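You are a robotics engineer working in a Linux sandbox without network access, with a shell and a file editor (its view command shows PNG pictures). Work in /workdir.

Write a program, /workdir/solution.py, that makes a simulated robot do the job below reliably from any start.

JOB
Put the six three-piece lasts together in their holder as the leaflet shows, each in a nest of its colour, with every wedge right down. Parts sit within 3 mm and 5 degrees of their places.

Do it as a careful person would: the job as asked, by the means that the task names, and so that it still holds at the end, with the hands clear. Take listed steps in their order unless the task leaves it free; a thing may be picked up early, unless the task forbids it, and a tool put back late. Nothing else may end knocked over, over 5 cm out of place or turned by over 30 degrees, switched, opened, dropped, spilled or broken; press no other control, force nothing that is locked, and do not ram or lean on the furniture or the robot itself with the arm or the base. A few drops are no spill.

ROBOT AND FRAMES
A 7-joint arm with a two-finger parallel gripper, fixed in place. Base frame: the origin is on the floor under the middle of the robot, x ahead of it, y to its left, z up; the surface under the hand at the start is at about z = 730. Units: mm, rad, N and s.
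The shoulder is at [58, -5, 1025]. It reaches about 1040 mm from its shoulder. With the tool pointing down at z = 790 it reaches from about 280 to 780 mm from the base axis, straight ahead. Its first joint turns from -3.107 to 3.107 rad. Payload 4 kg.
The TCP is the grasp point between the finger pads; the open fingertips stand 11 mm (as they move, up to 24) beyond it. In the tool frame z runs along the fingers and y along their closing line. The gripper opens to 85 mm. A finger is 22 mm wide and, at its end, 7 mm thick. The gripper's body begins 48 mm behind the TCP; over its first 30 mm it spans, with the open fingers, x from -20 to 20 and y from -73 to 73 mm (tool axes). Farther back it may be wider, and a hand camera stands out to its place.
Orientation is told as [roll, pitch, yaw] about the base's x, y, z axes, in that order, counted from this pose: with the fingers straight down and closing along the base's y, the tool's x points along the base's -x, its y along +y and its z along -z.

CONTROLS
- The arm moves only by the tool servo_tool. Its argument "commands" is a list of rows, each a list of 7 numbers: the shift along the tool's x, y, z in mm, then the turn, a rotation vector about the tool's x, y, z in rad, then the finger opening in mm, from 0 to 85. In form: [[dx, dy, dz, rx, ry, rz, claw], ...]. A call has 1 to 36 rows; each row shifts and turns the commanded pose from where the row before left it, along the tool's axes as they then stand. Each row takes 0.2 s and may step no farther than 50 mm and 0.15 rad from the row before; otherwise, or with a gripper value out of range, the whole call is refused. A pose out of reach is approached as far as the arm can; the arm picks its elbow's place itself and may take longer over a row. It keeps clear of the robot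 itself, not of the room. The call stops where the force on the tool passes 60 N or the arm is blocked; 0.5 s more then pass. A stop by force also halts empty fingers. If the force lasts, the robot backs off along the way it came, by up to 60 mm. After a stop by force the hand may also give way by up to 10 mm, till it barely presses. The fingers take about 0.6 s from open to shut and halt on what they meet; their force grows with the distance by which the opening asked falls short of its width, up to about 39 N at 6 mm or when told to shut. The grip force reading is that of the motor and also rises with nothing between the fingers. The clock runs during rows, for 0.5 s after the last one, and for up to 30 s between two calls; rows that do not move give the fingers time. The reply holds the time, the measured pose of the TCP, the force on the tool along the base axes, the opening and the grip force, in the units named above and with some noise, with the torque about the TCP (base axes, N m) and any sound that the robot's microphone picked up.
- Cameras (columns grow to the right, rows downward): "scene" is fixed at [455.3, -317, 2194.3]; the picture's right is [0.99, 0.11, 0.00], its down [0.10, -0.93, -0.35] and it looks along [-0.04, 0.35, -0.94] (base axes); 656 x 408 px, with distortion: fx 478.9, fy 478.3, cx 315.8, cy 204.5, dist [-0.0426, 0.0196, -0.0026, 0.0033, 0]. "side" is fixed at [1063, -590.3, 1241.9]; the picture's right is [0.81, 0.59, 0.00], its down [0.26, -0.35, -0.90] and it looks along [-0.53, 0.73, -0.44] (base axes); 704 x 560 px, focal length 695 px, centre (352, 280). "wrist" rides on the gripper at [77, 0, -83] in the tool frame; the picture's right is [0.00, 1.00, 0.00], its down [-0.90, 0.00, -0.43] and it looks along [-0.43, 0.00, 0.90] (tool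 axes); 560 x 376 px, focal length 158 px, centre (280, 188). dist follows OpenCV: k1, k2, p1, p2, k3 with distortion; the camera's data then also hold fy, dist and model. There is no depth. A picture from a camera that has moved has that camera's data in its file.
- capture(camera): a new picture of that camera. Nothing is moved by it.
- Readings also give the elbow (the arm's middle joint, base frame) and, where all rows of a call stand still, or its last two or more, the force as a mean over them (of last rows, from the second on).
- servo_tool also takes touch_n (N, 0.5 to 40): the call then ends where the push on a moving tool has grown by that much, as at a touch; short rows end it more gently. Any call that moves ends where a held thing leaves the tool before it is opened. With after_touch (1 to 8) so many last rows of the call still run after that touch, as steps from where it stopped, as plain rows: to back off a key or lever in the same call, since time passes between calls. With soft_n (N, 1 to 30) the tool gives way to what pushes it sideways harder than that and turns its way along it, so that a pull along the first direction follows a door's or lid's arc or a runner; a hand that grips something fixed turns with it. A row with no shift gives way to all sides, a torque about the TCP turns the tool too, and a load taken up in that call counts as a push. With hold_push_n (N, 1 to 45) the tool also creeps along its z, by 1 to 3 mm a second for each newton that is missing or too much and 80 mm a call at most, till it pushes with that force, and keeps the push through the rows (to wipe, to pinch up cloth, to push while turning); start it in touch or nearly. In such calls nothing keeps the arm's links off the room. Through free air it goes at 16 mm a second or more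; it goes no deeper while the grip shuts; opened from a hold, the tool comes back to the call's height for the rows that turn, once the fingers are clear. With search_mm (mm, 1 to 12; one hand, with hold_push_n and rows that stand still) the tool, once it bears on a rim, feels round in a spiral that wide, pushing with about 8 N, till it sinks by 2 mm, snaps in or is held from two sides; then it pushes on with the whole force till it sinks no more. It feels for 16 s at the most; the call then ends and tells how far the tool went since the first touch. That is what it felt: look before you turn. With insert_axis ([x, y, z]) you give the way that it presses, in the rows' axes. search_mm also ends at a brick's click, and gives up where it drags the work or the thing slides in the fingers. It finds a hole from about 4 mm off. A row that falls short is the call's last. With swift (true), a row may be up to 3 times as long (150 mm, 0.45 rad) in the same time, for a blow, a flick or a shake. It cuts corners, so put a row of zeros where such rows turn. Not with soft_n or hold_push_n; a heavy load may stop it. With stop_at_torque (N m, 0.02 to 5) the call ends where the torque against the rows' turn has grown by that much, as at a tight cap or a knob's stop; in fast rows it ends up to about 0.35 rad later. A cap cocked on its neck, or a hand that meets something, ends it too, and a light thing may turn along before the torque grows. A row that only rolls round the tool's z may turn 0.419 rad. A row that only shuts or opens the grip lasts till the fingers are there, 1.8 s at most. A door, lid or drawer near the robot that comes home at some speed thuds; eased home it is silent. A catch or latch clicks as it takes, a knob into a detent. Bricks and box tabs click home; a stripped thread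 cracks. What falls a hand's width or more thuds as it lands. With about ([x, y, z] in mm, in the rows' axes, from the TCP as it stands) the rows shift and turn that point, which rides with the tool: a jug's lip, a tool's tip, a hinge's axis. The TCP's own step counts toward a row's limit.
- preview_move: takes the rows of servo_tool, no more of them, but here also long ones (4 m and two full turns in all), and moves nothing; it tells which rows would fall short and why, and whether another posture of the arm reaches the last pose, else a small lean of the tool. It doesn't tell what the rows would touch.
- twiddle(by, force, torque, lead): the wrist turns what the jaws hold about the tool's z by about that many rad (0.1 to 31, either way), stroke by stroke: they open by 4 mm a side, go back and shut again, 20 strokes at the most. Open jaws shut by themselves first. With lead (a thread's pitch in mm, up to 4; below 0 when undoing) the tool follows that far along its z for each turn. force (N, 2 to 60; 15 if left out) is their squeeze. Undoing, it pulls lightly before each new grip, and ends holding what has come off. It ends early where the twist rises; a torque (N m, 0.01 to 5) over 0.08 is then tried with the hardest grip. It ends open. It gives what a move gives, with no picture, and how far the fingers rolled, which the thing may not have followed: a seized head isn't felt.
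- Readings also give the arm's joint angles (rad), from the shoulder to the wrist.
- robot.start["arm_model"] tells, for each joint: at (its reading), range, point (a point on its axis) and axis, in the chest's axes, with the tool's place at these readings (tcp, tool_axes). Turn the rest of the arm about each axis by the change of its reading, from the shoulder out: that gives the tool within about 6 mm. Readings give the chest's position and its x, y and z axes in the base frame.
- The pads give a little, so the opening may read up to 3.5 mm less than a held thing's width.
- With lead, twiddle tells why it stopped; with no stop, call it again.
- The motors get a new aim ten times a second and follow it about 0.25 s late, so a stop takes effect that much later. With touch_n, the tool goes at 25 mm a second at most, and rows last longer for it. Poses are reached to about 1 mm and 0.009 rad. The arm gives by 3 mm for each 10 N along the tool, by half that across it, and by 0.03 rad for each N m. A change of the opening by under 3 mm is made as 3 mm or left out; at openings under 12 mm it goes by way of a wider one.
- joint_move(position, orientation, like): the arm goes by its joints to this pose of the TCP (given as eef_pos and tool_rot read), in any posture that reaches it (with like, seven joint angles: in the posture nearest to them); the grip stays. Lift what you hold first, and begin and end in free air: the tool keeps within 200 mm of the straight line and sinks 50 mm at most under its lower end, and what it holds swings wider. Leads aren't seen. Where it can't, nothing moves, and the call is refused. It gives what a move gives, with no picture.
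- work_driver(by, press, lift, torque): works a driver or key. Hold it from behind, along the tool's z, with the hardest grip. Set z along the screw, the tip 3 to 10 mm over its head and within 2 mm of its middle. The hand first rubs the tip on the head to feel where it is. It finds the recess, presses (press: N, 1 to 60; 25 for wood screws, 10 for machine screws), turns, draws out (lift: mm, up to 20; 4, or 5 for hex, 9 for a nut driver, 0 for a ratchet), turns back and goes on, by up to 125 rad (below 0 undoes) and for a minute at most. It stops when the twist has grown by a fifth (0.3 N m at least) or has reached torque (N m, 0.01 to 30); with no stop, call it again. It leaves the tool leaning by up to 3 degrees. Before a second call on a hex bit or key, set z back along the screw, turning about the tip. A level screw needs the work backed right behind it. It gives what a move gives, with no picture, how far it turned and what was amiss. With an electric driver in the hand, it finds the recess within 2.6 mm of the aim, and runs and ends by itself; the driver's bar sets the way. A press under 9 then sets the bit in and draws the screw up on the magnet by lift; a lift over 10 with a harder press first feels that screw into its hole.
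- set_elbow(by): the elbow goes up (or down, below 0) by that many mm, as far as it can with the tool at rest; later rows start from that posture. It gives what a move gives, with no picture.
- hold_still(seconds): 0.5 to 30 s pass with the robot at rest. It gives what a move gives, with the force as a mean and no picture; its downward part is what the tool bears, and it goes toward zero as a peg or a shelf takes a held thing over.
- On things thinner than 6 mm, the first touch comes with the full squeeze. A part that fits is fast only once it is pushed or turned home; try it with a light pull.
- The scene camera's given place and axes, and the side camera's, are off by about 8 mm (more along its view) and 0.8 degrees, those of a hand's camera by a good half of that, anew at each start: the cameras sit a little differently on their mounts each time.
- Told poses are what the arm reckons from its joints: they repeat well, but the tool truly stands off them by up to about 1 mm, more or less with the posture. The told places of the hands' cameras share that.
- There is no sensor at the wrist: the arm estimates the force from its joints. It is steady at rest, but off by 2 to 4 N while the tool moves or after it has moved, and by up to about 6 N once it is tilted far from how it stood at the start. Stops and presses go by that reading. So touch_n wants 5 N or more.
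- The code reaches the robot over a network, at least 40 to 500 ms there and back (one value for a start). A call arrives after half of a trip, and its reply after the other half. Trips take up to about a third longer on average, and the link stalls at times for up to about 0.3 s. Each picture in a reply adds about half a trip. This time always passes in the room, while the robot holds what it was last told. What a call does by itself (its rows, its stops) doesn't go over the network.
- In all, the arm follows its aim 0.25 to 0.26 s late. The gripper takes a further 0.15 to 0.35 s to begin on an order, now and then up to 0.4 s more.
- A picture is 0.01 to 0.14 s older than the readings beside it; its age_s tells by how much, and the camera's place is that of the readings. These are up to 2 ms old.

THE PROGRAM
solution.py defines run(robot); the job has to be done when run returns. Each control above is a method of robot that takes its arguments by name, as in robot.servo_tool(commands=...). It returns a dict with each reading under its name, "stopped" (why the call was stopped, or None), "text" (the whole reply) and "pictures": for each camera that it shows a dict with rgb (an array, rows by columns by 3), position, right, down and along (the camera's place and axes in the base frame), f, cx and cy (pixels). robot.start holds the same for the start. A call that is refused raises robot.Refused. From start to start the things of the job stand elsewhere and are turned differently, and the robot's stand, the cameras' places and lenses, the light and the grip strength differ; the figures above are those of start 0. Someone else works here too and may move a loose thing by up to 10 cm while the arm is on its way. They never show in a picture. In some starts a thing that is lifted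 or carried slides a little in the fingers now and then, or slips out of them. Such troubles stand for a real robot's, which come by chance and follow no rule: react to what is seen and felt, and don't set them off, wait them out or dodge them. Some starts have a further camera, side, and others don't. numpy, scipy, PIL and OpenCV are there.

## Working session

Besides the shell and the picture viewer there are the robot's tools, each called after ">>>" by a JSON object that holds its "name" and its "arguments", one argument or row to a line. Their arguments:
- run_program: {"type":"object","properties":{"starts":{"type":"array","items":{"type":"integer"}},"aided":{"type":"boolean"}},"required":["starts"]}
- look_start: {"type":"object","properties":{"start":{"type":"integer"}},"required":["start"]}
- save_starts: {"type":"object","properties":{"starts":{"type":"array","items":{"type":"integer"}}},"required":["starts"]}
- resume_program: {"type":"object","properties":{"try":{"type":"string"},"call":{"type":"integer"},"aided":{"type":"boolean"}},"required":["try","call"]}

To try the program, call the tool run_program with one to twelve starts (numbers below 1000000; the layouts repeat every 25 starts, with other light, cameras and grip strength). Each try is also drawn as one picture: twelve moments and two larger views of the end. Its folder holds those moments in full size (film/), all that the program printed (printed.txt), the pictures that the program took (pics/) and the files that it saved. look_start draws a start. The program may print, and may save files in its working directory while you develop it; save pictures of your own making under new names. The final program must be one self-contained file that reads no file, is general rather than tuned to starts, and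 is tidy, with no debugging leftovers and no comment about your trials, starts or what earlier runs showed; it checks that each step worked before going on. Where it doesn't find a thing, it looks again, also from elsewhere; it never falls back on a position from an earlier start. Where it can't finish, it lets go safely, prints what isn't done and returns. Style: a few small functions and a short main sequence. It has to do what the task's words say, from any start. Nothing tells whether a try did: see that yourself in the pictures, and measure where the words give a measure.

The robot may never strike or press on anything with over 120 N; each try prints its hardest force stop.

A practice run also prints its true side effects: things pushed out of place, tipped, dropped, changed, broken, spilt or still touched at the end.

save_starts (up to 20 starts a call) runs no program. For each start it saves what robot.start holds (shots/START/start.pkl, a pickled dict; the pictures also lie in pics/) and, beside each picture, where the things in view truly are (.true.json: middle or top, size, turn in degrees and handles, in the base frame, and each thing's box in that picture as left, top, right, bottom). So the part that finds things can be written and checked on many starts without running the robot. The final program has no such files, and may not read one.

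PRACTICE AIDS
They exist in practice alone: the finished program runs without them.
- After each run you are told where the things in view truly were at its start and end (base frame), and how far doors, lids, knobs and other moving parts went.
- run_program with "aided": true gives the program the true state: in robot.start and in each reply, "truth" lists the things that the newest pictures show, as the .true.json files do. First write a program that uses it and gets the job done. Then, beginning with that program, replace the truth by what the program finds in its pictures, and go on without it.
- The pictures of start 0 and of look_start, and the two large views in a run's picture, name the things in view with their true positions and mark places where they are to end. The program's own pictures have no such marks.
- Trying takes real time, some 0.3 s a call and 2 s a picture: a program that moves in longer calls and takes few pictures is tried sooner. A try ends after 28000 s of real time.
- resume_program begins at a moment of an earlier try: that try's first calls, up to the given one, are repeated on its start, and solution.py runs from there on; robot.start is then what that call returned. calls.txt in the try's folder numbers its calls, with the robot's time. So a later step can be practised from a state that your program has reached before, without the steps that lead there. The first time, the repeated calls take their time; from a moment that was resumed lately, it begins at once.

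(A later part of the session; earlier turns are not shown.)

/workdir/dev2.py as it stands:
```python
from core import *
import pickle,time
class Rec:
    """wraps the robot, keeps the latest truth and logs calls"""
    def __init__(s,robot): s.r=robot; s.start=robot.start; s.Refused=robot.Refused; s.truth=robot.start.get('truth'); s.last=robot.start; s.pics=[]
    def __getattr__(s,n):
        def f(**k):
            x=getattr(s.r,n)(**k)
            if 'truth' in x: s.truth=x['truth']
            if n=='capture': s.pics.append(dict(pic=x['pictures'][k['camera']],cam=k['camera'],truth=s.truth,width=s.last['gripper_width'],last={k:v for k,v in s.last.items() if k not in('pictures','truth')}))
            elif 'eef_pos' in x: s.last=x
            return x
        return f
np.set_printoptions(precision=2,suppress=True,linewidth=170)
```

```bash
cd /workdir && cat src/60_bench.py src/70_hands.py src/80_main.py; cat exp.py sets.py
```

```text
# ---------------------------------------------------------------- keeping track of the bench

def trust(mm, degrees):
    """Weights for a pose that is known to within so much, along and about all axes or each one."""
    return np.diag(np.r_[np.ones(3) / mm, np.full(3, 57.3) / degrees])


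class Bench:
    """What is known of the holder and the pieces, and the looks that keep it up to date."""

    def __init__(self, arm):
        self.arm, self.holder, self.pieces = arm, None, []
        self.fillings = Counter()  # how often a piece of each kind was set into each nest

    def look_at(self, spots, distance=190, roll=0, side=0):
        views = []
        for tool in (viewpoint(spot, distance, roll, side) for spot in spots):
            if tool is not None:
                self.arm.travel(tool)
                views.append(self.arm.look())
        return views

    def find_holder(self):
        """Finds the holder, and learns from its rims how the hand camera truly sits."""
        for azimuth in (None, 0, 45, -45):
            views = [self.arm.look()] if azimuth is None else self.look_at([turn("z", azimuth) @ [600, 0, HOLDER_Z]], 400)
            score, holder = spot_holder(views[0])
            if score < 0.04:
                continue
            views = self.look_at([holder[:3, 3]], 280)
            holder = spot_holder(views[0])[1]
            for along, roll, side in ((-120, 90, 0), (-120, 0, 30), (0, 0, 30), (0, 0, -30), (120, 0, -30), (120, -90, 0)):
                views += self.look_at([carry(holder, np.array([along, -10.0, 0]))], 190, roll, side)
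            weights = np.diag([0, 0, 8, 4e3, 4e3, 0, 1, 1, 0.6, 400, 400, 400])
            holder, mount, match = fit_holder(views, holder, [], (18, 18, 14, 14, 10, 10, 7, 7, 5, 3, 2, 1.5, 1.5), weights)
            if match > 0.55:
                self.holder, self.arm.mount = holder, mount
                return
        raise Trouble("the holder was not found")

    def others(self, piece):
        return [other for other in self.pieces if other is not piece]

    def sight(self, piece, views, reach, weights, pose=None):
        """The piece as the pictures show it, looked for within a reach (mm) of its pose or another."""
        guess = piece if pose is None else Piece(piece.shape, pose)
        return refine(guess, views, self.holder, self.others(piece), np.r_[np.geomspace(reach, 1.5, reach + 1), 1.5], weights)

    def anchor(self, view):
        """Moves a view's camera and tool to where the rims show them to be."""
        seen = fit_holder([view], self.holder, self.pieces, (3, 2, 1.5, 1.5), trust(0.7, 0.2))[0]
        view.camera, view.tool = (self.holder @ inv(seen) @ pose for pose in (view.camera, view.tool))
        return view

    def take_stock(self, views):
        """Follows the known pieces in fresh pictures, drops those that are gone, and adds new ones."""
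        views = [self.anchor(view) for view in views]
        for piece in list(self.pieces):
            showing = good_views(views, piece.middle)
            if len(showing) >= 3:
                seen = self.sight(piece, showing, 4, trust(3, 3))
                NOTE("lost", piece.shape.name, seen.match, piece.middle) if seen.match < 0.45 else 0
                piece.pose, piece.match = seen.pose, seen.match
                if seen.match < 0.45:
                    self.pieces.remove(piece)
        fresh = find_pieces(views, self.holder, self.pieces)
        NOTE("new", len(self.pieces), [(p.shape.name, p.match, p.middle, p.pose[2, 2]) for p in fresh]) if self.pieces and fresh else 0
        self.pieces += fresh
        for nest in range(6):
            self.seek_wedge(views, nest)

    def seek_wedge(self, views, nest):
        """Looks for a missing wedge at any height between a toe and a heel."""
        shape, place = shape_for("wedge", nest), nest_pose(self.holder, nest)
        showing = good_views(views, carry(place, UP * 50))
        if shape in FULL_SET - self.counts() and len(showing) >= 3 and self.occupant("heel", nest) and not self.blockers("wedge", nest):
            guesses = (Piece(shape, raised(place, height)) for height in range(0, 50, 7))
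            best = max((self.sight(guess, showing, 4, trust((1, 1, 5), 1)) for guess in guesses), key=lambda piece: piece.match)
            NOTE("seek", nest, best.match, best.middle)
            if best.match > 0.5:
                self.pieces.append(best)

    def inspect(self, spot):
        """Takes stock of what stands round a spot."""
        axes = turn("z", bearing(spot))
        offsets = np.array([(60, 80, 0), (-30, 90, 0), (-30, -90, 0), (60, -80, 0)])
        self.take_stock(self.look_at(np.r_[spot[:2], HOLDER_Z] + offsets @ axes.T))

    def survey(self, shift=0):
        """Takes stock of the whole bench, with a closer look at whatever is in doubt."""
        along = np.linspace(540, -540, 9) + shift
        spots = [(u, v, 0) for k, v in enumerate((50, -90, -230)) for u in along[::(-1) ** k]]
        self.take_stock(self.look_at(carry(self.holder, np.array(spots))))
        surplus = self.counts() - FULL_SET
        for piece in [piece for piece in self.loose() if piece.match < 0.55 or piece.shape in surplus]:
            if piece in self.pieces:
                self.pieces.remove(piece)
                self.inspect(piece.middle)

    def review(self):
        """Takes stock of the holder."""
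        spots = [(u, v, 0) for k, v in enumerate((70, -50)) for u in np.linspace(-260, 260, 5)[::(-1) ** k]]
        self.take_stock(self.look_at(carry(self.holder, np.array(spots))))

    def counts(self):
        return Counter(piece.shape for piece in self.pieces)

    def stranger(self, view, spot):
        """Whether the picture shows paint near a spot that no known piece or rim accounts for."""
        known = view.hand | view.cover([piece.outer for piece in self.pieces], 5)
        near = view.cover([np.r_[spot[:2], HOLDER_Z] + turn("z", np.arange(0, 360, 30)[:, None])[:, :, 0] * 100])
        on_bench = view.cover([carry(self.holder, corners((-570, -280, -24), (570, 130, -24)))])
        paint = (view.paint.max(2) > 0.6) & near & on_bench & ~known
        size = int(12 * view.f / (view.camera[2, 3] - HOLDER_Z))
        return cv2.erode(paint.astype("u1"), np.ones((size, size), "u1"), borderValue=0).sum() > 20

    def misfit(self, piece, nest):
        """How far a piece is from its place in a nest, as a share of the 3 mm and 5 degrees allowed."""
        place = nest_pose(self.holder, nest)
        angle = degrees_between(piece.pose, place)
        if piece.shape.kind == "wedge":
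            angle = min(angle, degrees_between(piece.pose @ ABOUT_FACE, place))
        return max(norm(piece.middle - carry(place, piece.shape.middle)) / 3, angle / 5)

    def wedge_in(self, nest):
        """The wedge that stands in a nest, right down or not."""
        place = nest_pose(self.holder, nest)
        return next((piece for piece in self.pieces if piece.shape is shape_for("wedge", nest) and piece.pose[2, 2] > 0.99
                     and norm((piece.pose - place)[:2, 3]) < 5 and piece.pose[2, 3] < place[2, 3] + 42), None)

    def occupant(self, kind, nest, slack=None):
        """The piece that sits in a place. One that was set in repeatedly may use up more of what is
        allowed, and one that a wedge holds fast goes where the wedge goes."""
        wedged = kind != "wedge" and self.wedge_in(nest)
        slack = slack or (3 if wedged else min(0.55 + 0.15 * self.fillings[kind, nest], 0.95))
        fitting = (piece for piece in self.pieces if piece.shape is shape_for(kind, nest))
        return next((piece for piece in fitting if self.misfit(piece, nest) < slack), None)

    def vacancies(self, kinds):
        return [place for place in product(kinds, range(6)) if self.occupant(*place) is None]

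    def loose(self):
        seated = [self.occupant(*place) for place in product(KINDS, range(6))]
        return [piece for piece in self.pieces if piece not in seated]

    def blockers(self, kind, nest):
        """The pieces on a nest, but for its own toe and heel where they are not what is to be set in."""
        mates = [self.occupant(mate, nest, 3) for mate in KINDS[:2] if mate != kind]
        local = inv(self.holder @ frame(((nest - 2.5) * PITCH, 0, 0)))
        return [piece for piece in self.pieces if piece not in mates
                and (np.abs(carry(local, piece.outer)[:, :2]) < (45, 75)).all(1).any()]


# ---------------------------------------------------------------- moving a piece

class Move:
    """Takes one piece by a grasp and sets it down at a target, checking each step."""

    def __init__(self, bench, piece, grasp, target, nest=None):
        self.bench, self.arm, self.piece, self.grasp = bench, bench.arm, piece, grasp
        self.origin, self.target, self.nest = piece.pose, target, nest
        self.held = None  # the piece's pose in the tool's frame

    def run(self):
        NOTE(">>", self.piece.shape.name, "nest", self.nest, self.piece.middle, "lean", lean_of(self.origin @ self.grasp.tool), lean_of(self.target @ self.grasp.tool), self.target[:2, 3])
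        try:
            self.take()
            if self.nest is None or self.piece.shape.kind != "wedge":
                self.set_down()
            else:
                self.push_home(self.target if self.piece is self.bench.wedge_in(self.nest) else self.let_in())
            self.bench.fillings[self.piece.shape.kind, self.nest] += 1
            self.let_go()
            self.confirm()
        except Trouble as trouble:
            print(f"The {self.piece.shape.name} was not moved as planned: {trouble}.")
            self.recover()

    def take(self):
        arm, piece, grasp = self.arm, self.piece, self.grasp
        tool, arm.claw = piece.pose @ grasp.tool, grasp.opening
        rise = piece.outer[:, 2].max() + 22 - lowest(tool, grasp.opening)
        if not arm.travel(backed_off(tool, rise)):
            raise Trouble("the way to it was blocked")
        view = arm.look()
        seen = self.bench.sight(piece, [view], 4, trust(0.8, 0.5))
        NOTE("pre", seen.match, seen.middle - piece.middle, degrees_between(seen.pose, piece.pose), self.bench.stranger(view, piece.middle))
        if seen.match < 0.4 or norm(seen.middle - piece.middle) > 4 or self.bench.stranger(view, piece.middle):
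            raise Trouble("things are not where they were")
        self.origin, tool = seen.pose, seen.pose @ grasp.tool
        arm.move(backed_off(tool, rise - 8))
        if not arm.move(tool, 10, touch_n=12):
            raise Trouble("the fingers met something")
        arm.grip(0)
        self.held = inv(arm.tool) @ seen.pose
        self.held[1, 3] = inv(grasp.tool)[1, 3]
        NOTE("grip", arm.width, grasp.width, arm.force)
        if not -8 < arm.width - grasp.width < 4:
            self.let_go()
            raise Trouble("the grip missed")

    @property
    def holding(self):
        return self.held is not None and self.arm.width > 0.6 * self.grasp.width

    def check_hold(self, view):
        """Finds how the piece now sits in the fingers."""
        if not self.holding:
            raise Trouble("it slipped out")
        guess = Piece(self.piece.shape, view.tool @ self.held)
        seen = self.bench.sight(self.piece, [view], 6, trust(1.5, 2), guess.pose)
        NOTE("hold", seen.match, (seen.middle - guess.middle) @ view.tool[:3, :3], Rotation.from_matrix(inv(view.tool)[:3, :3] @ seen.pose[:3, :3] @ self.held[:3, :3].T).as_rotvec(degrees=True), self.arm.width)
        if seen.match < 0.3:
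            raise Trouble("it sits askew in the fingers")
        self.held, self.piece.pose = inv(view.tool) @ seen.pose, seen.pose

    def tool_for(self, pose, height=0):
        return raised(pose, height) @ inv(self.held)

    def carry_to(self, pose, height):
        """Carries the piece to a height over a pose, and takes a look there."""
        arrived = self.arm.travel(self.tool_for(pose, height), carry(self.held, self.piece.shape.outer))
        self.piece.pose = self.arm.tool @ self.held
        if not arrived:
            raise Trouble("the way was blocked" if self.holding else "it slipped out")
        return self.arm.look()

    def bring(self, height):
        """Brings the piece over its target. Gives the motion from what the rims show to what the arm reckons."""
        self.arm.move(raised(self.arm.aim, 35), 12)
        self.check_hold(self.arm.look())
        view = self.carry_to(self.target, CLEAR_Z - self.target[2, 3])
        self.check_hold(view)
        if self.bench.stranger(view, self.target[:3, 3]):
            raise Trouble("something is in its way")
        view = self.carry_to(self.target, height) if self.target[2, 3] + height < CLEAR_Z else view
        told = view.tool
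        self.check_hold(self.bench.anchor(view))
        NOTE("anchor", (told @ inv(view.tool) @ self.target)[:3, 3] - self.target[:3, 3], degrees_between(told, view.tool))
        return told @ inv(view.tool)

    def lower(self, pose, height, step, **options):
        """Lowers the piece toward a height over a pose. Gives the height that it has reached."""
        self.arm.move(self.tool_for(pose, height), step, **options)
        self.piece.pose = self.arm.tool @ self.held
        NOTE("low", height, (inv(pose) @ self.piece.pose)[:3, 3], degrees_between(pose, self.piece.pose), bool(self.arm.stopped), self.arm.force)
        if not self.holding:
            raise Trouble("it slipped out")
        return self.piece.pose[2, 3] - pose[2, 3]

    def set_down(self):
        target = self.bring(22) @ self.target
        self.arm.move(self.tool_for(target, 7), 8)
        self.lower(target, -3, 1.2, touch_n=6)
        self.piece.pose = self.target

    def let_in(self):
        """Lets the wedge's tongues into the grooves of the toe and the heel. Gives the pose at which it is home."""
        top = HEIGHT * SIZES[self.piece.shape.colour]
        toe, heel = (self.bench.occupant(kind, self.nest) for kind in KINDS[:2])
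        home = glide(toe.pose, heel.pose, 2)[0]
        home = self.bring(top + 14) @ frame((*home[:2, 3], self.target[2, 3]), turn("z", bearing(home[:, 0])))
        self.arm.move(self.tool_for(home, top + 4), 6)
        if self.lower(home, top - 16, 1.5, touch_n=6) > top - 13:
            raise Trouble("it missed the grooves")
        return home

    def push_home(self, home):
        """Pushes the wedge, which fits snugly, harder and harder till it is down and sinks no more."""
        height = self.lower(home, 0, 5)
        for depth in range(7, 50, 7):
            before, height = height, self.lower(home, -depth, 3.5)
            if (height < 2 and before - height < 0.7) or self.arm.force[2] > 42:
                break
        self.arm.move(self.tool_for(home, height - 1), 8)
        self.piece.pose = raised(self.target, height * (height > 1))

    def let_go(self):
        self.held = None
        self.arm.grip(min(self.arm.width + 14, max(self.grasp.opening, self.arm.width + 8)))
        self.arm.move(backed_off(self.arm.aim, 55), 15)

    def confirm(self):
        view = self.bench.anchor(self.arm.look())
        seen = self.bench.sight(self.piece, [view], 3, trust((2, 2, 0.3), (0.5, 0.5, 3)))
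        NOTE("conf", seen.match, (seen.middle - self.piece.middle) @ self.target[:3, :3], degrees_between(seen.pose, self.piece.pose))
        if seen.match < 0.4:
            raise Trouble("it is not seen where it was set down")
        self.piece.pose = seen.pose

    def recover(self):
        """Puts back what is still held, and takes stock wherever the piece may now be."""
        spots = [self.piece.middle]
        if self.holding:
            self.arm.travel(self.tool_for(self.origin, 30), carry(self.held, self.piece.shape.outer))
            self.arm.move(self.tool_for(self.origin, -8), 2, touch_n=6)
            self.piece.pose = self.arm.tool @ self.held
            spots.insert(0, self.piece.middle)
            self.let_go()
        elif self.held is not None:
            self.bench.pieces.remove(self.piece)
        for spot in spots:
            self.bench.inspect(spot)


# ---------------------------------------------------------------- the job

def next_move(bench, kinds):
    """The best move toward filling the next places: straight in, by way of a free spot, or making room."""
    def planner(piece):
        return Planner(bench.holder, piece, bench.others(piece))

    vacancies, loose = bench.vacancies(kinds), bench.loose()
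    blockers = {nest: bench.blockers(kind, nest) for kind, nest in vacancies if kind == vacancies[0][0]}
    wanted = [(piece, nest) for nest, piece in product(blockers, loose) if piece.shape is shape_for(vacancies[0][0], nest)]
    ready = [(piece, nest) for piece, nest in wanted if set(blockers[nest]) <= {piece}]
    ways = [(*way, piece, nest) for piece, nest in ready if (way := planner(piece).into_nest(piece.pose, nest))]
    if ways:
        _, grasp, piece, nest = min(ways, key=lambda way: way[0])
        return Move(bench, piece, grasp, nest_pose(bench.holder, nest), nest)
    neighbours = sorted(((norm(other.middle - piece.middle), other) for piece, _ in ready for other in loose
                         if other is not piece), key=lambda pair: pair[0])
    in_the_way = sorted(sum(blockers.values(), []), key=lambda piece: -piece.outer[:, 2].max())
    in_the_way += [other for distance, other in neighbours if distance < 140]
    for piece, nest in ready + [(piece, None) for piece in dict.fromkeys(in_the_way)]:
        way = planner(piece).via_free_spot(nest)
        if way:
            return Move(bench, piece, *way)
    return None


def fill(bench, kinds):
    """Moves pieces till a look over the holder shows all those of some kinds in their places."""
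    searches = 0
    for _ in range(30):
        if not bench.vacancies(kinds):
            bench.review()
            NOTE("review", [(p.match, bench.misfit(p, n)) for k, n in product(kinds, range(6)) for p in [bench.occupant(k, n, 5)] if p])
            if not bench.vacancies(kinds):
                return
        move = None if FULL_SET - bench.counts() and searches == 0 else next_move(bench, kinds)
        if move:
            move.run()
        elif searches < 4:
            searches += 1
            bench.survey(shift=35 * (-1) ** searches)
        else:
            raise Trouble("a piece cannot be found or taken")
    raise Trouble("too many moves have failed")


def run(robot):
    bench = Bench(Arm(robot))
    try:
        bench.find_holder()
        bench.survey()
        for count in (1, 2, 3):
            fill(bench, KINDS[:count])
        print("All six lasts are in their nests.")
    except (Trouble, robot.Refused) as trouble:
        undone = [f"{shape_for(*place).name} in nest {place[1] + 1}" for place in bench.vacancies(KINDS)]
        print(f"Stopped, as {trouble}. Not done: {', '.join(undone)}.")
    bench.arm.travel(within_reach(raised(bench.arm.aim, 80)))
import sys; sys.path.insert(0,'/workdir')
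from sets import *
import core
def run(robot):
    robot=Rec(robot); B=[]; log=[]
    class Bn(core.Bench):
        def __init__(s,a): super().__init__(a); B.append(s)
    core.Bench=Bn
    look=core.Arm.look
    def lk(s):
        v=look(s); e=robot.pics[-1]; e['known']=[(p.shape.name,p.pose.copy()) for p in B[0].pieces]; e['tag']=sys._getframe(1).f_code.co_name; return v
    core.Arm.look=lk
    core.STAMP=lambda: f"{len(robot.pics)}|{robot.last['time']:.0f}"
    try: core.run(robot)
    finally:
        b=B[0]
        for e in robot.pics: e['pic']=dict(e['pic'],rgb=cv2.imencode('.png',e['pic']['rgb'])[1])
        pickle.dump(dict(pics=robot.pics,holder=b.holder,mount=b.arm.mount,known=[(p.shape.name,p.pose) for p in b.pieces]),open('log.pkl','wb'))
from dev2 import *
import glob
def load(d):
    L=pickle.load(open(f'/workdir/runs/{d}/log.pkl','rb')); vs=[]
    for e in L['pics']:
        vs.append(view_of(L,e))
    return L,vs
def view_of(L,e):
    if isinstance(e,int): e=L['pics'][e]
    p=e['pic']
    if p['rgb'].ndim<3: p=dict(p,rgb=cv2.imdecode(p['rgb'],1))
    v=View(p,L['mount']); v.tool=v.told@inv(CAMERA); v.claw=e['width']; v.truth=e['truth']; v.known=pieces_from(e.get('known',[])); return v
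def pieces_from(known): return [Piece(shape_of(n.split(' ',1)[1],COLOURS.index(n.split()[0])),T,.8) for n,T in known]
def log(d): return pickle.load(open(glob.glob(f'/workdir/runs/{d}*/log.pkl')[0],'rb'))
def show(ims,cols,out='/workdir/v/a.png',scale=1):
    ims=[np.clip(i,0,255).astype('u1') for i in ims]
    if scale!=1: ims=[cv2.resize(i,None,fx=scale,fy=scale,interpolation=cv2.INTER_AREA if scale<1 else cv2.INTER_CUBIC) for i in ims]
    while len(ims)%cols: ims.append(ims[0]*0)
    cv2.imwrite(out,np.vstack([np.hstack(ims[i:i+cols]) for i in range(0,len(ims),cols)])[...,::-1])
def truth_parts(truth):
    out=[]
    for t in truth:
        nm=t['name'].replace('last ',''); h=t['size'][2]-(14 if nm=='wedge' else 0); col=0 if h<53.5 else 1 if h<57 else 2
        sh=shape_of(nm,col); c=(sh.points.min(0)+sh.points.max(0))/2; R=turn('z',t['yaw'])
        out.append((sh,frame(np.array(t['centre'])-R@c,R),t))
    return out
def silhouette(v,sh,pose):
    m=np.zeros(v.rgb.shape[:2],'u1'); loc=carry(inv(v.camera)@pose,sh.points)
    if loc[:,2].min()<20: return m
    px=np.round(v.pixels(loc)*16).astype('i4')
    for f in sh.faces[sh.faces.max(1)<sh.painted]: cv2.fillConvexPoly(m,px[f],1,shift=4)
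    return m
def overlay(v,pieces,holder=None,n=420,span=None,at=None):
    pts=[]
    for p in pieces:
        l,nr,o,w=p.shape.contour(inv(v.camera)@p.pose,v.f*2); pts+=[(u,(255,0,0) if k else (255,255,0)) for u,k in zip(v.pixels(l),o)]
    uv=np.array([u for u,c in pts]); c=(uv.min(0)+uv.max(0))/2 if at is None else np.array(at); s=n/(span or np.ptp(uv,axis=0).max()+24)
    if holder is not None:
        for k in range(6): pts+=[(u,(255,0,255)) for u in v.pixels(rim_contour(v,holder,k)[0])]
    im=cv2.warpAffine(255*(v.rgb/255)**.75,np.array([[s,0,n/2-s*c[0]],[0,s,n/2-s*c[1]]]),(n,n),flags=cv2.INTER_CUBIC)
    for u,col in pts: cv2.circle(im,tuple(np.round((u-c)*s+n/2).astype(int).tolist()),1,col,-1)
    return im
```

```bash
cd /workdir && ls runs | tail; grep -n "wedge" -A14 runs/014_start5/notes.txt | sed -n '1,260p' | cut -c1-200; cat runs/014_start5/printed.txt
```

```text
008_start10
009_start10
010_start10
011_start10
011_start5
012_start10
012_start5
013_start10
014_start10
014_start5
172:162|798 >> green wedge nest 1 [574.2 125.0 765.4] lean 0.41 0.01 [517.6 351.2]
173-163|807 pre 0.77 [-1.0 0.3 0.2] 0.24 False
174-163|812 grip 14.80 13.81 [0.8 1.3 1.6]
175-164|813 hold 0.87 [-0.5 0.3 -0.1] [-0.5 -0.8 -0.1] 14.80
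176-165|819 hold 0.80 [-0.1 0.0 0.6] [-0.0 1.0 -0.4] 14.80
177-166|822 hold 0.81 [-0.2 -0.0 0.4] [-0.1 0.1 0.1] 14.80
178-166|822 anchor [-0.0 -1.1 0.3] 0.08
179-166|827 low 35.30 [-0.4 0.0 35.3] 0.17 False [0.7 1.0 -0.5]
180-166|829 low 0 [-0.3 0.9 3.8] 0.30 False [0.2 2.9 4.2]
181-166|831 low -7 [-0.6 1.2 -0.7] 0.30 False [-0.2 2.1 8.2]
182-166|832 low -14 [-0.5 2.1 -0.8] 0.46 False [-2.4 0.6 17.6]
183-167|836 conf 0.70 [0.7 0.7 -0.0] 0.24
184:167|836 >> blue wedge nest 4 [456.7 235.6 769.8] lean 0.90 0.01 [693.5 174.3]
185-168|839 pre 0.84 [-0.1 0.1 -0.2] 0.34 False
186-168|844 grip 14.80 13.57 [1.0 1.6 -0.8]
187-169|846 hold 0.88 [-0.6 -0.0 0.4] [-0.2 -0.5 -0.0] 14.80
188-170|850 hold 0.83 [-0.1 0.0 0.2] [-0.1 0.2 0.0] 14.80
189-171|852 hold 0.86 [-0.0 -0.0 0.0] [0.1 0.1 0.0] 14.80
190-171|852 anchor [0.6 -0.3 0.5] 0.11
191-171|857 low 42.70 [-0.1 0.5 42.7] 0.30 False [1.6 -0.5 0.6]
192-171|860 low 0 [0.2 2.3 6.9] 0.51 False [-1.6 0.3 8.9]
193-171|861 low -7 [0.4 1.9 1.7] 0.54 False [-1.0 0.4 10.4]
194-171|862 low -14 [0.1 2.0 -0.6] 0.52 False [-3.4 -0.1 15.6]
195-171|863 low -21 [0.0 2.1 -0.6] 0.51 False [-5.9 -0.6 24.1]
196-172|868 conf 0.75 [1.6 1.3 -0.0] 0.07
197:172|868 >> green wedge nest 0 [404.7 272.2 765.6] lean 0.79 0.01 [458.5 409.6]
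198-173|872 pre 0.78 [0.1 0.7 -0.3] 0.21 False
199-173|878 grip 14.80 13.81 [0.4 1.2 0.4]
200-174|880 hold 0.82 [-0.8 -0.4 0.2] [0.8 -0.2 -0.0] 14.80
201-175|883 hold 0.83 [-0.0 -0.0 0.3] [0.1 0.4 0.1] 14.80
202-176|885 hold 0.83 [-0.1 -0.1 0.3] [0.0 0.2 0.1] 14.80
203-176|885 anchor [-0.0 -1.1 0.2] 0.12
204-176|890 low 35.30 [1.1 -0.6 35.4] 0.08 False [1.1 0.8 -0.2]
205-176|893 low 0 [0.2 1.9 6.0] 0.57 False [2.4 1.6 8.2]
206-176|894 low -7 [0.1 2.2 -0.9] 0.59 False [2.8 1.2 8.4]
207-176|895 low -14 [0.3 2.7 -1.0] 0.59 False [1.5 -2.4 18.6]
208-177|900 conf 0.66 [0.1 0.2 0.0] 0.17
209:177|900 >> yellow wedge nest 3 [586.5 57.4 766.8] lean 0.27 0.01 [635.2 233.6]
210-178|905 pre 0.74 [-0.5 0.6 -0.0] 0.13 False
211-178|910 grip 14.80 13.53 [0.4 0.5 -0.9]
212-179|911 hold 0.87 [0.0 1.0 -0.1] [-0.7 -0.2 -0.3] 14.80
213-180|915 hold 0.82 [0.2 -0.0 0.1] [-0.3 0.3 0.0] 14.80
214-181|917 hold 0.85 [-0.1 -0.1 0.1] [0.1 -0.0 -0.0] 14.80
215-181|917 anchor [0.9 0.1 1.0] 0.11
216-181|922 low 38.71 [-0.3 -0.1 38.9] 0.17 False [2.0 2.0 -0.5]
217-181|925 low 0 [-0.3 0.5 4.3] 0.10 False [-0.5 -0.3 6.6]
218-181|926 low -7 [-0.3 0.8 -1.0] 0.10 False [-1.3 -1.0 8.2]
219-181|927 low -14 [-0.1 1.0 -1.1] 0.15 False [-4.9 -1.5 18.0]
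220-182|932 conf 0.66 [0.2 1.2 -0.0] 0.31
221:182|932 >> yellow wedge nest 2 [436.6 148.2 767.1] lean 0.56 0.01 [576.0 292.0]
222-183|935 pre 0.79 [0.2 0.8 -0.1] 0.13 False
223-183|941 grip 14.80 13.53 [1.1 0.7 -0.2]
224-184|943 hold 0.87 [-0.1 -0.2 -0.1] [0.7 0.3 0.0] 14.80
225-185|946 hold 0.85 [0.0 0.1 0.4] [0.1 0.3 -0.3] 14.80
226-186|948 hold 0.85 [-0.1 0.0 0.1] [0.0 -0.0 -0.3] 14.80
227-186|948 anchor [1.0 -0.2 1.0] 0.11
228-186|954 low 38.71 [-0.1 -0.1 43.0] 0.20 True [0.4 0.4 -0.4]
229-194|990 lost yellow left toe 0.40 [601.5 316.3 774.4]
230-194|990 new 17 ((yellow left toe 0.81 [597.5 313.4 775.2] 1.00))
231-194|990 >> yellow left toe nest 2 [597.5 313.4 775.2] lean 4.73 5.00 [576.0 292.0]
232-195|996 pre 0.75 [1.1 0.1 -0.5] 0.19 False
233-195|1002 grip 51.40 52.56 [1.1 1.3 0.2]
234-196|1004 hold 0.90 [0.2 -0.3 -0.1] [-0.1 0.1 -0.8] 51.40
235-197|1006 hold 0.93 [-0.6 0.1 0.3] [-0.2 -0.5 0.4] 51.40
--
240:199|1017 >> yellow wedge nest 2 [438.0 147.7 767.6] lean 0.30 0.01 [576.0 292.0]
241-200|1020 pre 0.77 [0.3 -0.0 -0.2] 0.34 False
242-200|1025 grip 14.80 13.53 [1.0 1.8 -1.2]
243-201|1027 hold 0.84 [-0.3 -0.4 -0.1] [0.7 -0.2 -1.4] 14.80
244-202|1030 hold 0.83 [-0.1 0.1 0.5] [0.1 0.4 -0.6] 14.80
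245-203|1032 hold 0.83 [-0.1 0.1 0.3] [-0.1 0.1 -0.2] 14.80
246-203|1032 anchor [0.7 -0.4 0.7] 0.15
247-203|1038 low 38.71 [-0.8 0.2 42.2] 0.30 False [-0.7 1.7 4.4]
248:207|1060 lost yellow wedge 0.30 [438.7 146.8 766.9]
249-207|1060 new 17 ((yellow left toe 0.50 [470.3 174.6 759.6] 1.00))
250-211|1076 lost yellow heel 0.10 [559.2 273.7 781.0]
251-211|1076 lost yellow left toe 0.19 [602.6 316.5 773.7]
252-238|1166 new 16 ((yellow heel 0.78 [534.2 238.8 777.7] -0.38))
253-238|1166 >> yellow heel nest None [534.2 238.8 777.7] lean 49.98 65.00 [267.6 497.3]
254-239|1184 pre 0.86 [-2.0 -0.4 0.2] 0.32 False
255-239|1191 grip 42.20 42.41 [2.7 2.8 -2.2]
256-240|1192 hold 0.80 [0.7 0.7 -0.1] [-0.6 0.6 0.0] 42.20
257-241|1200 hold 0.90 [0.4 0.0 -0.4] [-0.4 0.6 0.0] 42.20
258-242|1203 hold 0.89 [-0.0 -0.0 -0.0] [-0.0 -0.1 0.1] 42.20
259-242|1203 anchor [0.0 0.0 0.0] 0.00
260-242|1208 low -3 [0.3 0.0 2.0] 0.21 True [1.6 -0.6 3.9]
261-243|1211 conf 0.85 [-0.1 -0.5 0.1] 0.78
262-243|1211 >> yellow left toe nest 2 [470.4 174.9 759.2] lean 5.00 5.00 [576.0 292.0]
--
280:253|1270 >> green wedge nest 1 [517.8 352.9 781.1] lean 2.66 0.01 [517.6 351.2]
281-254|1273 pre 0.53 [0.7 -0.1 -0.3] 0.12 False
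282-254|1278 grip 14.80 13.81 [1.9 0.6 2.3]
283-254|1279 low 0 [-0.3 -0.2 0.0] 0.23 False [2.1 0.4 -0.3]
284-254|1280 low -7 [-0.1 0.9 -0.6] 0.48 False [-0.3 -1.1 10.1]
285-255|1285 conf 0.63 [-0.2 0.6 -0.0] 0.40
286:255|1285 >> blue wedge nest 5 [466.6 56.3 769.9] lean 6.33 5.00 [752.6 115.9]
287-256|1289 pre 0.59 [-0.7 -0.7 0.2] 0.25 False
288-256|1294 grip 14.80 13.57 [1.4 0.5 2.1]
289-257|1296 hold 0.84 [-0.9 0.0 -0.1] [0.1 -1.8 -0.7] 14.80
290-258|1300 hold 0.80 [-0.2 0.0 0.4] [-0.2 -0.0 -0.0] 14.80
291-259|1303 hold 0.79 [-0.2 -0.0 0.2] [-0.0 -0.2 -0.0] 14.80
292-259|1303 anchor [0.1 -0.4 0.1] 0.09
293-259|1308 low 42.70 [-0.2 0.3 42.5] 0.31 False [0.8 1.3 -1.2]
294-259|1311 low 0 [0.4 1.9 5.8] 0.81 False [2.6 1.1 6.3]
295-259|1312 low -7 [0.4 1.6 0.6] 0.64 False [0.8 1.0 8.6]
296-259|1313 low -14 [0.6 2.4 0.6] 0.86 False [-2.0 0.1 16.0]
297-260|1317 conf 0.83 [0.3 -0.4 0.0] 0.05
298:287|1405 new 17 ((yellow wedge 0.59 [442.0 150.2 767.8] 1.00))
299:287|1405 >> yellow wedge nest 2 [442.0 150.2 767.8] lean 0.54 0.01 [576.0 292.0]
300-288|1416 pre 0.75 [-0.1 -0.1 0.0] 0.26 False
301-288|1420 grip 14.80 13.53 [0.9 0.5 -0.3]
302-289|1422 hold 0.84 [-0.2 0.2 0.1] [0.4 -0.2 -1.3] 14.80
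303-290|1425 hold 0.81 [-0.1 -0.0 0.4] [0.1 0.1 -0.2] 14.80
304-291|1428 hold 0.81 [-0.3 0.1 0.3] [0.1 0.0 -0.4] 14.80
305-291|1428 anchor [0.5 -0.8 0.6] 0.15
306-291|1433 low 38.71 [0.0 0.1 45.4] 0.29 True [0.6 -0.1 -1.5]
307-299|1469 lost yellow left toe 0.37 [601.3 316.1 774.6]
308-299|1469 new 17 ((yellow left toe 0.79 [596.7 313.3 775.3] 1.00))
309-299|1469 >> yellow left toe nest 2 [596.7 313.3 775.3] lean 4.53 5.00 [576.0 292.0]
310-300|1475 pre 0.78 [1.2 0.1 -0.5] 0.20 False
311-300|1481 grip 51.40 52.56 [0.0 0.2 0.0]
312-301|1483 hold 0.90 [0.2 -0.4 0.0] [0.1 -0.1 -0.6] 51.40
313-302|1485 hold 0.93 [-0.7 0.1 0.4] [-0.1 -0.4 0.3] 51.40
--
318:304|1496 >> yellow wedge nest 2 [441.4 150.1 767.6] lean 0.25 0.01 [576.0 292.0]
319-305|1500 pre 0.71 [0.3 0.1 -0.1] 0.27 False
320-305|1505 grip 14.80 13.53 [0.8 0.4 1.0]
321-306|1506 hold 0.84 [-0.5 -0.2 -0.2] [0.5 -0.4 -1.6] 14.80
322-307|1510 hold 0.83 [-0.1 0.0 0.5] [-0.0 0.2 -0.3] 14.80
323-308|1512 hold 0.83 [-0.1 -0.0 0.3] [0.0 0.1 -0.2] 14.80
324-308|1512 anchor [0.5 -0.6 0.6] 0.09
325-308|1517 low 38.71 [-0.4 0.8 41.9] 0.16 False [1.0 1.0 5.3]
326-312|1540 new 18 ((yellow left toe 0.59 [473.7 174.5 759.5] 1.00) (yellow heel 0.84 [532.6 239.5 778.4] -0.37))
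327-316|1557 lost yellow heel 0.12 [558.7 273.5 781.2]
328-316|1557 lost yellow left toe 0.19 [601.7 316.6 773.7]
329-316|1557 >> yellow heel nest None [532.6 239.5 778.4] lean 24.91 12.26 [553.8 44.1]
330-317|1566 pre 0.90 [0.3 1.1 -0.3] 0.16 False
331-317|1573 grip 45.90 45.20 [1.2 1.2 1.3]
332-318|1575 hold 0.82 [-0.5 0.1 0.1] [0.4 -0.3 1.1] 45.90
--
369:344|1718 new 16 ((yellow heel 0.81 [533.1 243.1 778.5] -0.39) (yellow left toe 0.64 [617.5 329.2 778.4] 1.00) (yellow wedge 0.70 [590.1 303.2 783.8] 1.00))
370:344|1718 >> yellow wedge nest None [590.1 303.2 783.8] lean 1.23 0.00 [247.7 441.3]
371-345|1730 pre 0.64 [0.8 -0.0 -0.3] 0.22 False
372-345|1734 grip 14.80 13.53 [1.3 0.5 2.0]
373-346|1736 hold 0.63 [0.4 0.6 -0.2] [-0.2 0.5 -0.2] 14.80
374-347|1740 hold 0.40 [0.3 -0.2 -0.3] [0.9 -0.3 0.1] 14.80
375:355|1780 >> yellow wedge nest None [590.3 302.0 783.5] lean 0.55 0.00 [247.7 441.3]
376-356|1785 pre 0.69 [0.7 -0.2 -0.2] 0.19 False
377-356|1790 grip 14.80 13.53 [0.4 2.4 -1.3]
378-357|1792 hold 0.59 [-0.1 0.1 0.1] [-0.1 0.5 -0.0] 14.80
379-358|1796 hold 0.38 [0.2 -0.1 0.1] [0.4 0.5 -0.3] 14.80
380:366|1836 >> yellow wedge nest None [590.6 301.9 783.3] lean 0.11 0.00 [247.7 441.3]
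381-367|1841 pre 0.60 [0.4 -0.1 -0.1] 0.11 False
382-367|1846 grip 14.80 13.53 [-0.1 1.0 -1.1]
383-368|1847 hold 0.62 [0.2 -0.1 0.1] [-0.2 0.6 -0.2] 14.80
384-369|1852 hold 0.41 [0.4 -0.2 -0.3] [0.5 -0.2 0.1] 14.80
385:377|1891 >> yellow wedge nest None [589.2 301.0 783.3] lean 0.56 0.00 [247.7 441.3]
386-378|1896 pre 0.64 [0.6 -0.3 -0.1] 0.16 False
387-378|1901 grip 14.80 13.53 [1.1 0.9 0.5]
388-379|1902 hold 0.60 [0.1 0.1 0.1] [-0.2 0.3 -0.4] 14.80
389-380|1907 hold 0.38 [0.2 -0.1 -0.2] [0.3 -0.3 0.1] 14.80
390:388|1946 >> yellow wedge nest None [589.1 300.9 783.2] lean 0.52 0.00 [247.7 441.3]
391-389|1951 pre 0.63 [0.6 -0.1 -0.2] 0.17 False
392-389|1956 grip 14.80 13.53 [1.0 0.6 -0.8]
393-390|1957 hold 0.61 [-0.3 0.3 -0.1] [-0.0 0.3 -0.2] 14.80
394-391|1962 hold 0.38 [0.0 -0.1 0.1] [0.4 0.4 0.0] 14.80
395:399|2001 >> yellow wedge nest None [588.8 300.7 783.4] lean 1.13 0.00 [247.7 441.3]
396-400|2006 pre 0.60 [0.6 -0.1 -0.2] 0.15 False
397-400|2011 grip 14.80 13.53 [0.7 0.7 -0.7]
398-401|2012 hold 0.59 [0.1 0.2 -0.0] [-0.2 0.6 -0.2] 14.80
399-402|2017 hold 0.37 [0.1 -0.0 0.1] [0.2 0.3 0.0] 14.80
400:410|2057 >> yellow wedge nest None [590.7 301.5 783.2] lean 1.11 0.00 [247.7 441.3]
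401-411|2061 pre 0.59 [0.7 -0.3 -0.1] 0.12 False
402-411|2066 grip 14.80 13.53 [0.5 0.5 -0.4]
403-412|2068 hold 0.61 [0.1 0.2 0.0] [-0.2 0.6 -0.0] 14.80
404-413|2072 hold 0.33 [0.2 -0.2 -0.1] [0.4 -0.3 0.1] 14.80
405:421|2112 >> yellow wedge nest None [590.5 301.1 783.3] lean 1.28 0.00 [247.7 441.3]
406-422|2116 pre 0.65 [0.7 -0.6 0.0] 0.11 False
407-422|2121 grip 14.80 13.53 [-0.5 2.6 0.5]
408-423|2123 hold 0.61 [0.1 0.1 -0.1] [-0.1 0.6 -0.2] 14.80
409-424|2127 hold 0.33 [0.5 -0.2 -0.2] [0.1 0.0 -0.2] 14.80
410:432|2167 >> yellow wedge nest None [591.2 300.4 783.3] lean 1.05 0.00 [247.7 441.3]
411-433|2172 pre 0.66 [0.7 -0.2 -0.2] 0.16 False
412-433|2176 grip 14.80 13.53 [1.3 1.1 -1.4]
413-434|2178 hold 0.60 [-0.1 0.1 -0.0] [0.1 0.6 0.1] 14.80
414-435|2182 hold 0.35 [0.2 -0.1 0.1] [0.3 0.1 -0.1] 14.80
The blue right toe was not moved as planned: things are not where they were.
The yellow wedge was not moved as planned: it missed the grooves.
The yellow wedge was not moved as planned: it missed the grooves.
The yellow wedge was not moved as planned: it missed the grooves.
The yellow wedge was not moved as planned: it missed the grooves.
The yellow heel was not moved as planned: it is not seen where it was set down.
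The yellow heel was not moved as planned: it is not seen where it was set down.
The yellow wedge was not moved as planned: something is in its way.
The yellow wedge was not moved as planned: something is in its way.
The yellow wedge was not moved as planned: something is in its way.
The yellow wedge was not moved as planned: something is in its way.
The yellow wedge was not moved as planned: something is in its way.
The yellow wedge was not moved as planned: something is in its way.
The yellow wedge was not moved as planned: something is in its way.
The yellow wedge was not moved as planned: something is in its way.
The yellow wedge was not moved as planned: something is in its way.
Stopped, as too many moves have failed. Not done: yellow left toe in nest 3, yellow heel in nest 3, yellow wedge in nest 3, yellow wedge in nest 4, blue wedge in nest 5.
```

```bash
cd /workdir && grep -n ">> .* wedge" -A16 runs/014_start10/notes.txt | sed -n '1,150p' | cut -c1-200; cat runs/014_start10/printed.txt
```

```text
159:144|628 >> blue wedge nest 5 [379.2 277.9 768.3] lean 1.16 0.00 [684.5 183.0]
160-145|633 pre 0.79 [-0.2 -0.0 0.2] 0.19 False
161-145|637 grip 14.80 13.57 [0.1 0.8 -0.6]
162-146|638 hold 0.82 [-0.6 -0.3 -0.2] [0.4 -0.0 0.2] 14.80
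163-147|642 hold 0.75 [0.0 -0.2 0.7] [0.1 0.4 0.5] 14.80
164-148|643 hold 0.76 [-0.2 -0.0 0.4] [0.1 0.4 0.2] 14.80
165-148|643 anchor [-0.2 0.8 0.8] 0.09
166-148|648 low 42.70 [0.2 -0.0 42.4] 0.24 False [0.2 1.0 -1.6]
167-148|650 low 0 [0.2 1.6 3.9] 0.40 False [-0.3 0.4 2.8]
168-148|651 low -7 [0.2 1.5 -1.8] 0.62 False [-0.5 0.1 3.5]
169-148|652 low -14 [0.4 1.5 -1.8] 0.58 False [-4.1 -0.4 12.6]
170-149|656 conf 0.66 [0.0 1.5 -0.0] 0.16
171:149|656 >> blue wedge nest 4 [425.2 161.0 768.8] lean 0.68 0.00 [625.8 241.9]
172-150|659 pre 0.75 [-0.3 0.5 -0.3] 0.25 False
173-150|663 grip 14.80 13.57 [0.2 0.1 0.0]
174-151|664 hold 0.83 [-0.7 0.1 0.6] [0.2 -0.9 0.2] 14.80
175-152|667 hold 0.74 [-0.1 0.1 0.3] [0.1 1.1 -0.5] 14.80
176-153|669 hold 0.74 [-0.0 0.0 0.1] [0.0 0.2 -0.2] 14.80
177-153|669 anchor [0.2 0.5 0.2] 0.12
178-153|673 low 42.70 [-0.3 0.6 43.1] 0.21 False [0.6 0.7 0.1]
179-153|676 low 0 [1.1 1.1 4.7] 0.59 False [1.0 1.7 4.5]
180-153|677 low -7 [1.5 0.8 -1.6] 0.59 False [-0.4 0.2 6.6]
181-153|678 low -14 [1.5 0.9 -1.6] 0.49 False [-4.3 -2.0 17.0]
182-154|681 conf 0.65 [0.3 1.4 -0.0] 0.16
183:154|681 >> green wedge nest 0 [495.5 182.1 764.4] lean 0.71 0.00 [392.5 478.9]
184-155|684 pre 0.67 [0.0 0.1 -0.2] 0.09 False
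185-155|688 grip 14.80 13.81 [-0.6 0.1 0.2]
186-156|689 hold 0.83 [-0.8 -0.0 0.3] [-0.1 -1.2 0.1] 14.80
187-157|693 hold 0.77 [0.0 -0.0 0.5] [0.1 1.5 0.0] 14.80
188-158|694 hold 0.80 [-0.2 -0.0 0.3] [0.0 0.1 -0.0] 14.80
189-158|694 anchor [0.1 -0.7 0.3] 0.07
190-158|699 low 35.30 [-0.5 -0.3 38.6] 0.14 False [-1.4 -0.2 4.8]
191-162|719 lost green wedge 0.31 [494.7 180.8 762.9]
192-162|719 new 17 ((green left toe 0.62 [524.3 210.2 766.5] 0.92) (green heel 0.78 [446.0 368.9 774.2] -0.32) (green wedge 0.60 [493.2 180.1 765.4] 1.00))
193-166|737 lost green right toe 0.14 [473.8 444.0 771.9]
194-166|737 lost green left toe 0.15 [416.3 503.0 771.9]
195-166|737 lost green heel 0.18 [433.9 402.5 777.3]
196-166|737 lost yellow heel 0.19 [490.6 342.1 779.5]
197-193|818 new 16 ((green right toe 0.68 [505.3 434.6 777.3] -0.75) (yellow heel 0.79 [512.6 319.3 777.4] -0.25))
198-193|818 >> green left toe nest 0 [524.5 210.0 765.9] lean 13.20 10.00 [392.5 478.9]
199-194|831 pre 0.83 [-0.0 0.1 -0.1] 0.04 False
The yellow heel was not moved as planned: it is not seen where it was set down.
The green wedge was not moved as planned: it missed the grooves.
The green right toe was not moved as planned: it is not seen where it was set down.
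Stopped, as a piece cannot be found or taken. Not done: green right toe in nest 2, green heel in nest 2, yellow heel in nest 3, yellow heel in nest 4, blue heel in nest 5, green wedge in nest 1, green wedge in nest 2, yellow wedge in nest 3, yellow wedge in nest 4, blue wedge in nest 5.
```

```bash
cd /workdir && cat dev2.py build.py; ls runs/013_start10 runs/014_start10; grep capture runs/014_start10/calls.txt | sed -n '153,159p'; grep capture runs/014_start5/calls.txt | sed -n '181,187p'; cat runs/013_start10/solution.py 2>/dev/null | head -60
```

```text
from core import *
import pickle,time
class Rec:
    """wraps the robot, keeps the latest truth and logs calls"""
    def __init__(s,robot): s.r=robot; s.start=robot.start; s.Refused=robot.Refused; s.truth=robot.start.get('truth'); s.last=robot.start; s.pics=[]
    def __getattr__(s,n):
        def f(**k):
            x=getattr(s.r,n)(**k)
            if 'truth' in x: s.truth=x['truth']
            if n=='capture': s.pics.append(dict(pic=x['pictures'][k['camera']],cam=k['camera'],truth=s.truth,width=s.last['gripper_width'],last={k:v for k,v in s.last.items() if k not in('pictures','truth')}))
            elif 'eef_pos' in x: s.last=x
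            return x
        return f
np.set_printoptions(precision=2,suppress=True,linewidth=170)
import glob,sys
t=''.join(open(f).read() for f in sorted(glob.glob('/workdir/src/*.py'))).rstrip()+'\n'
open('/workdir/core.py','w').write(t)
if 'sol' in sys.argv: open('/workdir/solution.py','w').write(t)
runs/013_start10:
calls.txt
film
film.png
notes.txt
pics
printed.txt
solution.py

runs/014_start10:
calls.txt
film
film.png
log.pkl
notes.txt
pics
printed.txt
solution.py
427 668.9 s capture
436 681.5 s capture
438 684.3 s capture
443 689.4 s capture
445 692.8 s capture
447 694.4 s capture
455 711.5 s capture
505 917.3 s capture
514 932.1 s capture
516 935.7 s capture
521 943.1 s capture
523 946.6 s capture
525 948.8 s capture
533 967.9 s capture
import sys; sys.path.insert(0,'/workdir')
from sets import *
def run(robot):
    robot=Rec(robot); arm=Arm(robot); bench=Bench(arm)
    L=log('012_start10'); bench.holder=L['holder']; arm.mount=L['mount']; bench.pieces=pieces_from(L['pics'][139]['known']); bench.fillings.update(product(KINDS,range(6)))
    def tr(T):
        return [(t['name'][-5:],carry(inv(T),np.array(t['centre'])),t['yaw'],t['tilt']) for t in robot.truth if norm(np.array(t['centre'])[:2]-T[:2,3])<60]
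    for it in range(2):
        m=next_move(bench,KINDS); m.take(); top=HEIGHT*SIZES[m.piece.shape.colour]
        toe,heel=(bench.occupant(k,m.nest) for k in KINDS[:2])
        target=m.bring(top+14)@glide(toe.pose,heel.pose,2)[0]
        arm.move(m.tool_for(target,top+4),6); print(m.piece.shape.name,m.nest); NOTE(tr(m.target))
        aim=arm.aim
        for h in [40,25,18,14,11,8,6,4,2,0,-2,-4,-6,-8,-10,-12,-14]:
            goal=m.tool_for(target,h); arm.aim=aim; arm.follow(arm.line(aim,goal,2)+[goal]*3); aim=goal
            NOTE(h,(inv(target)@arm.tool@m.held)[:3,3],arm.force,arm.width,robot.last['text'][-80:] if 'sound' in robot.last['text'] or 'click' in robot.last['text'] else '')
            if h in (11,4,-4,-14): arm.look(); NOTE(tr(m.target))
            if arm.force[2]>35: break
        arm.aim=arm.tool; m.let_go(); arm.look(); NOTE(tr(m.target)); m.piece.pose=m.target
```

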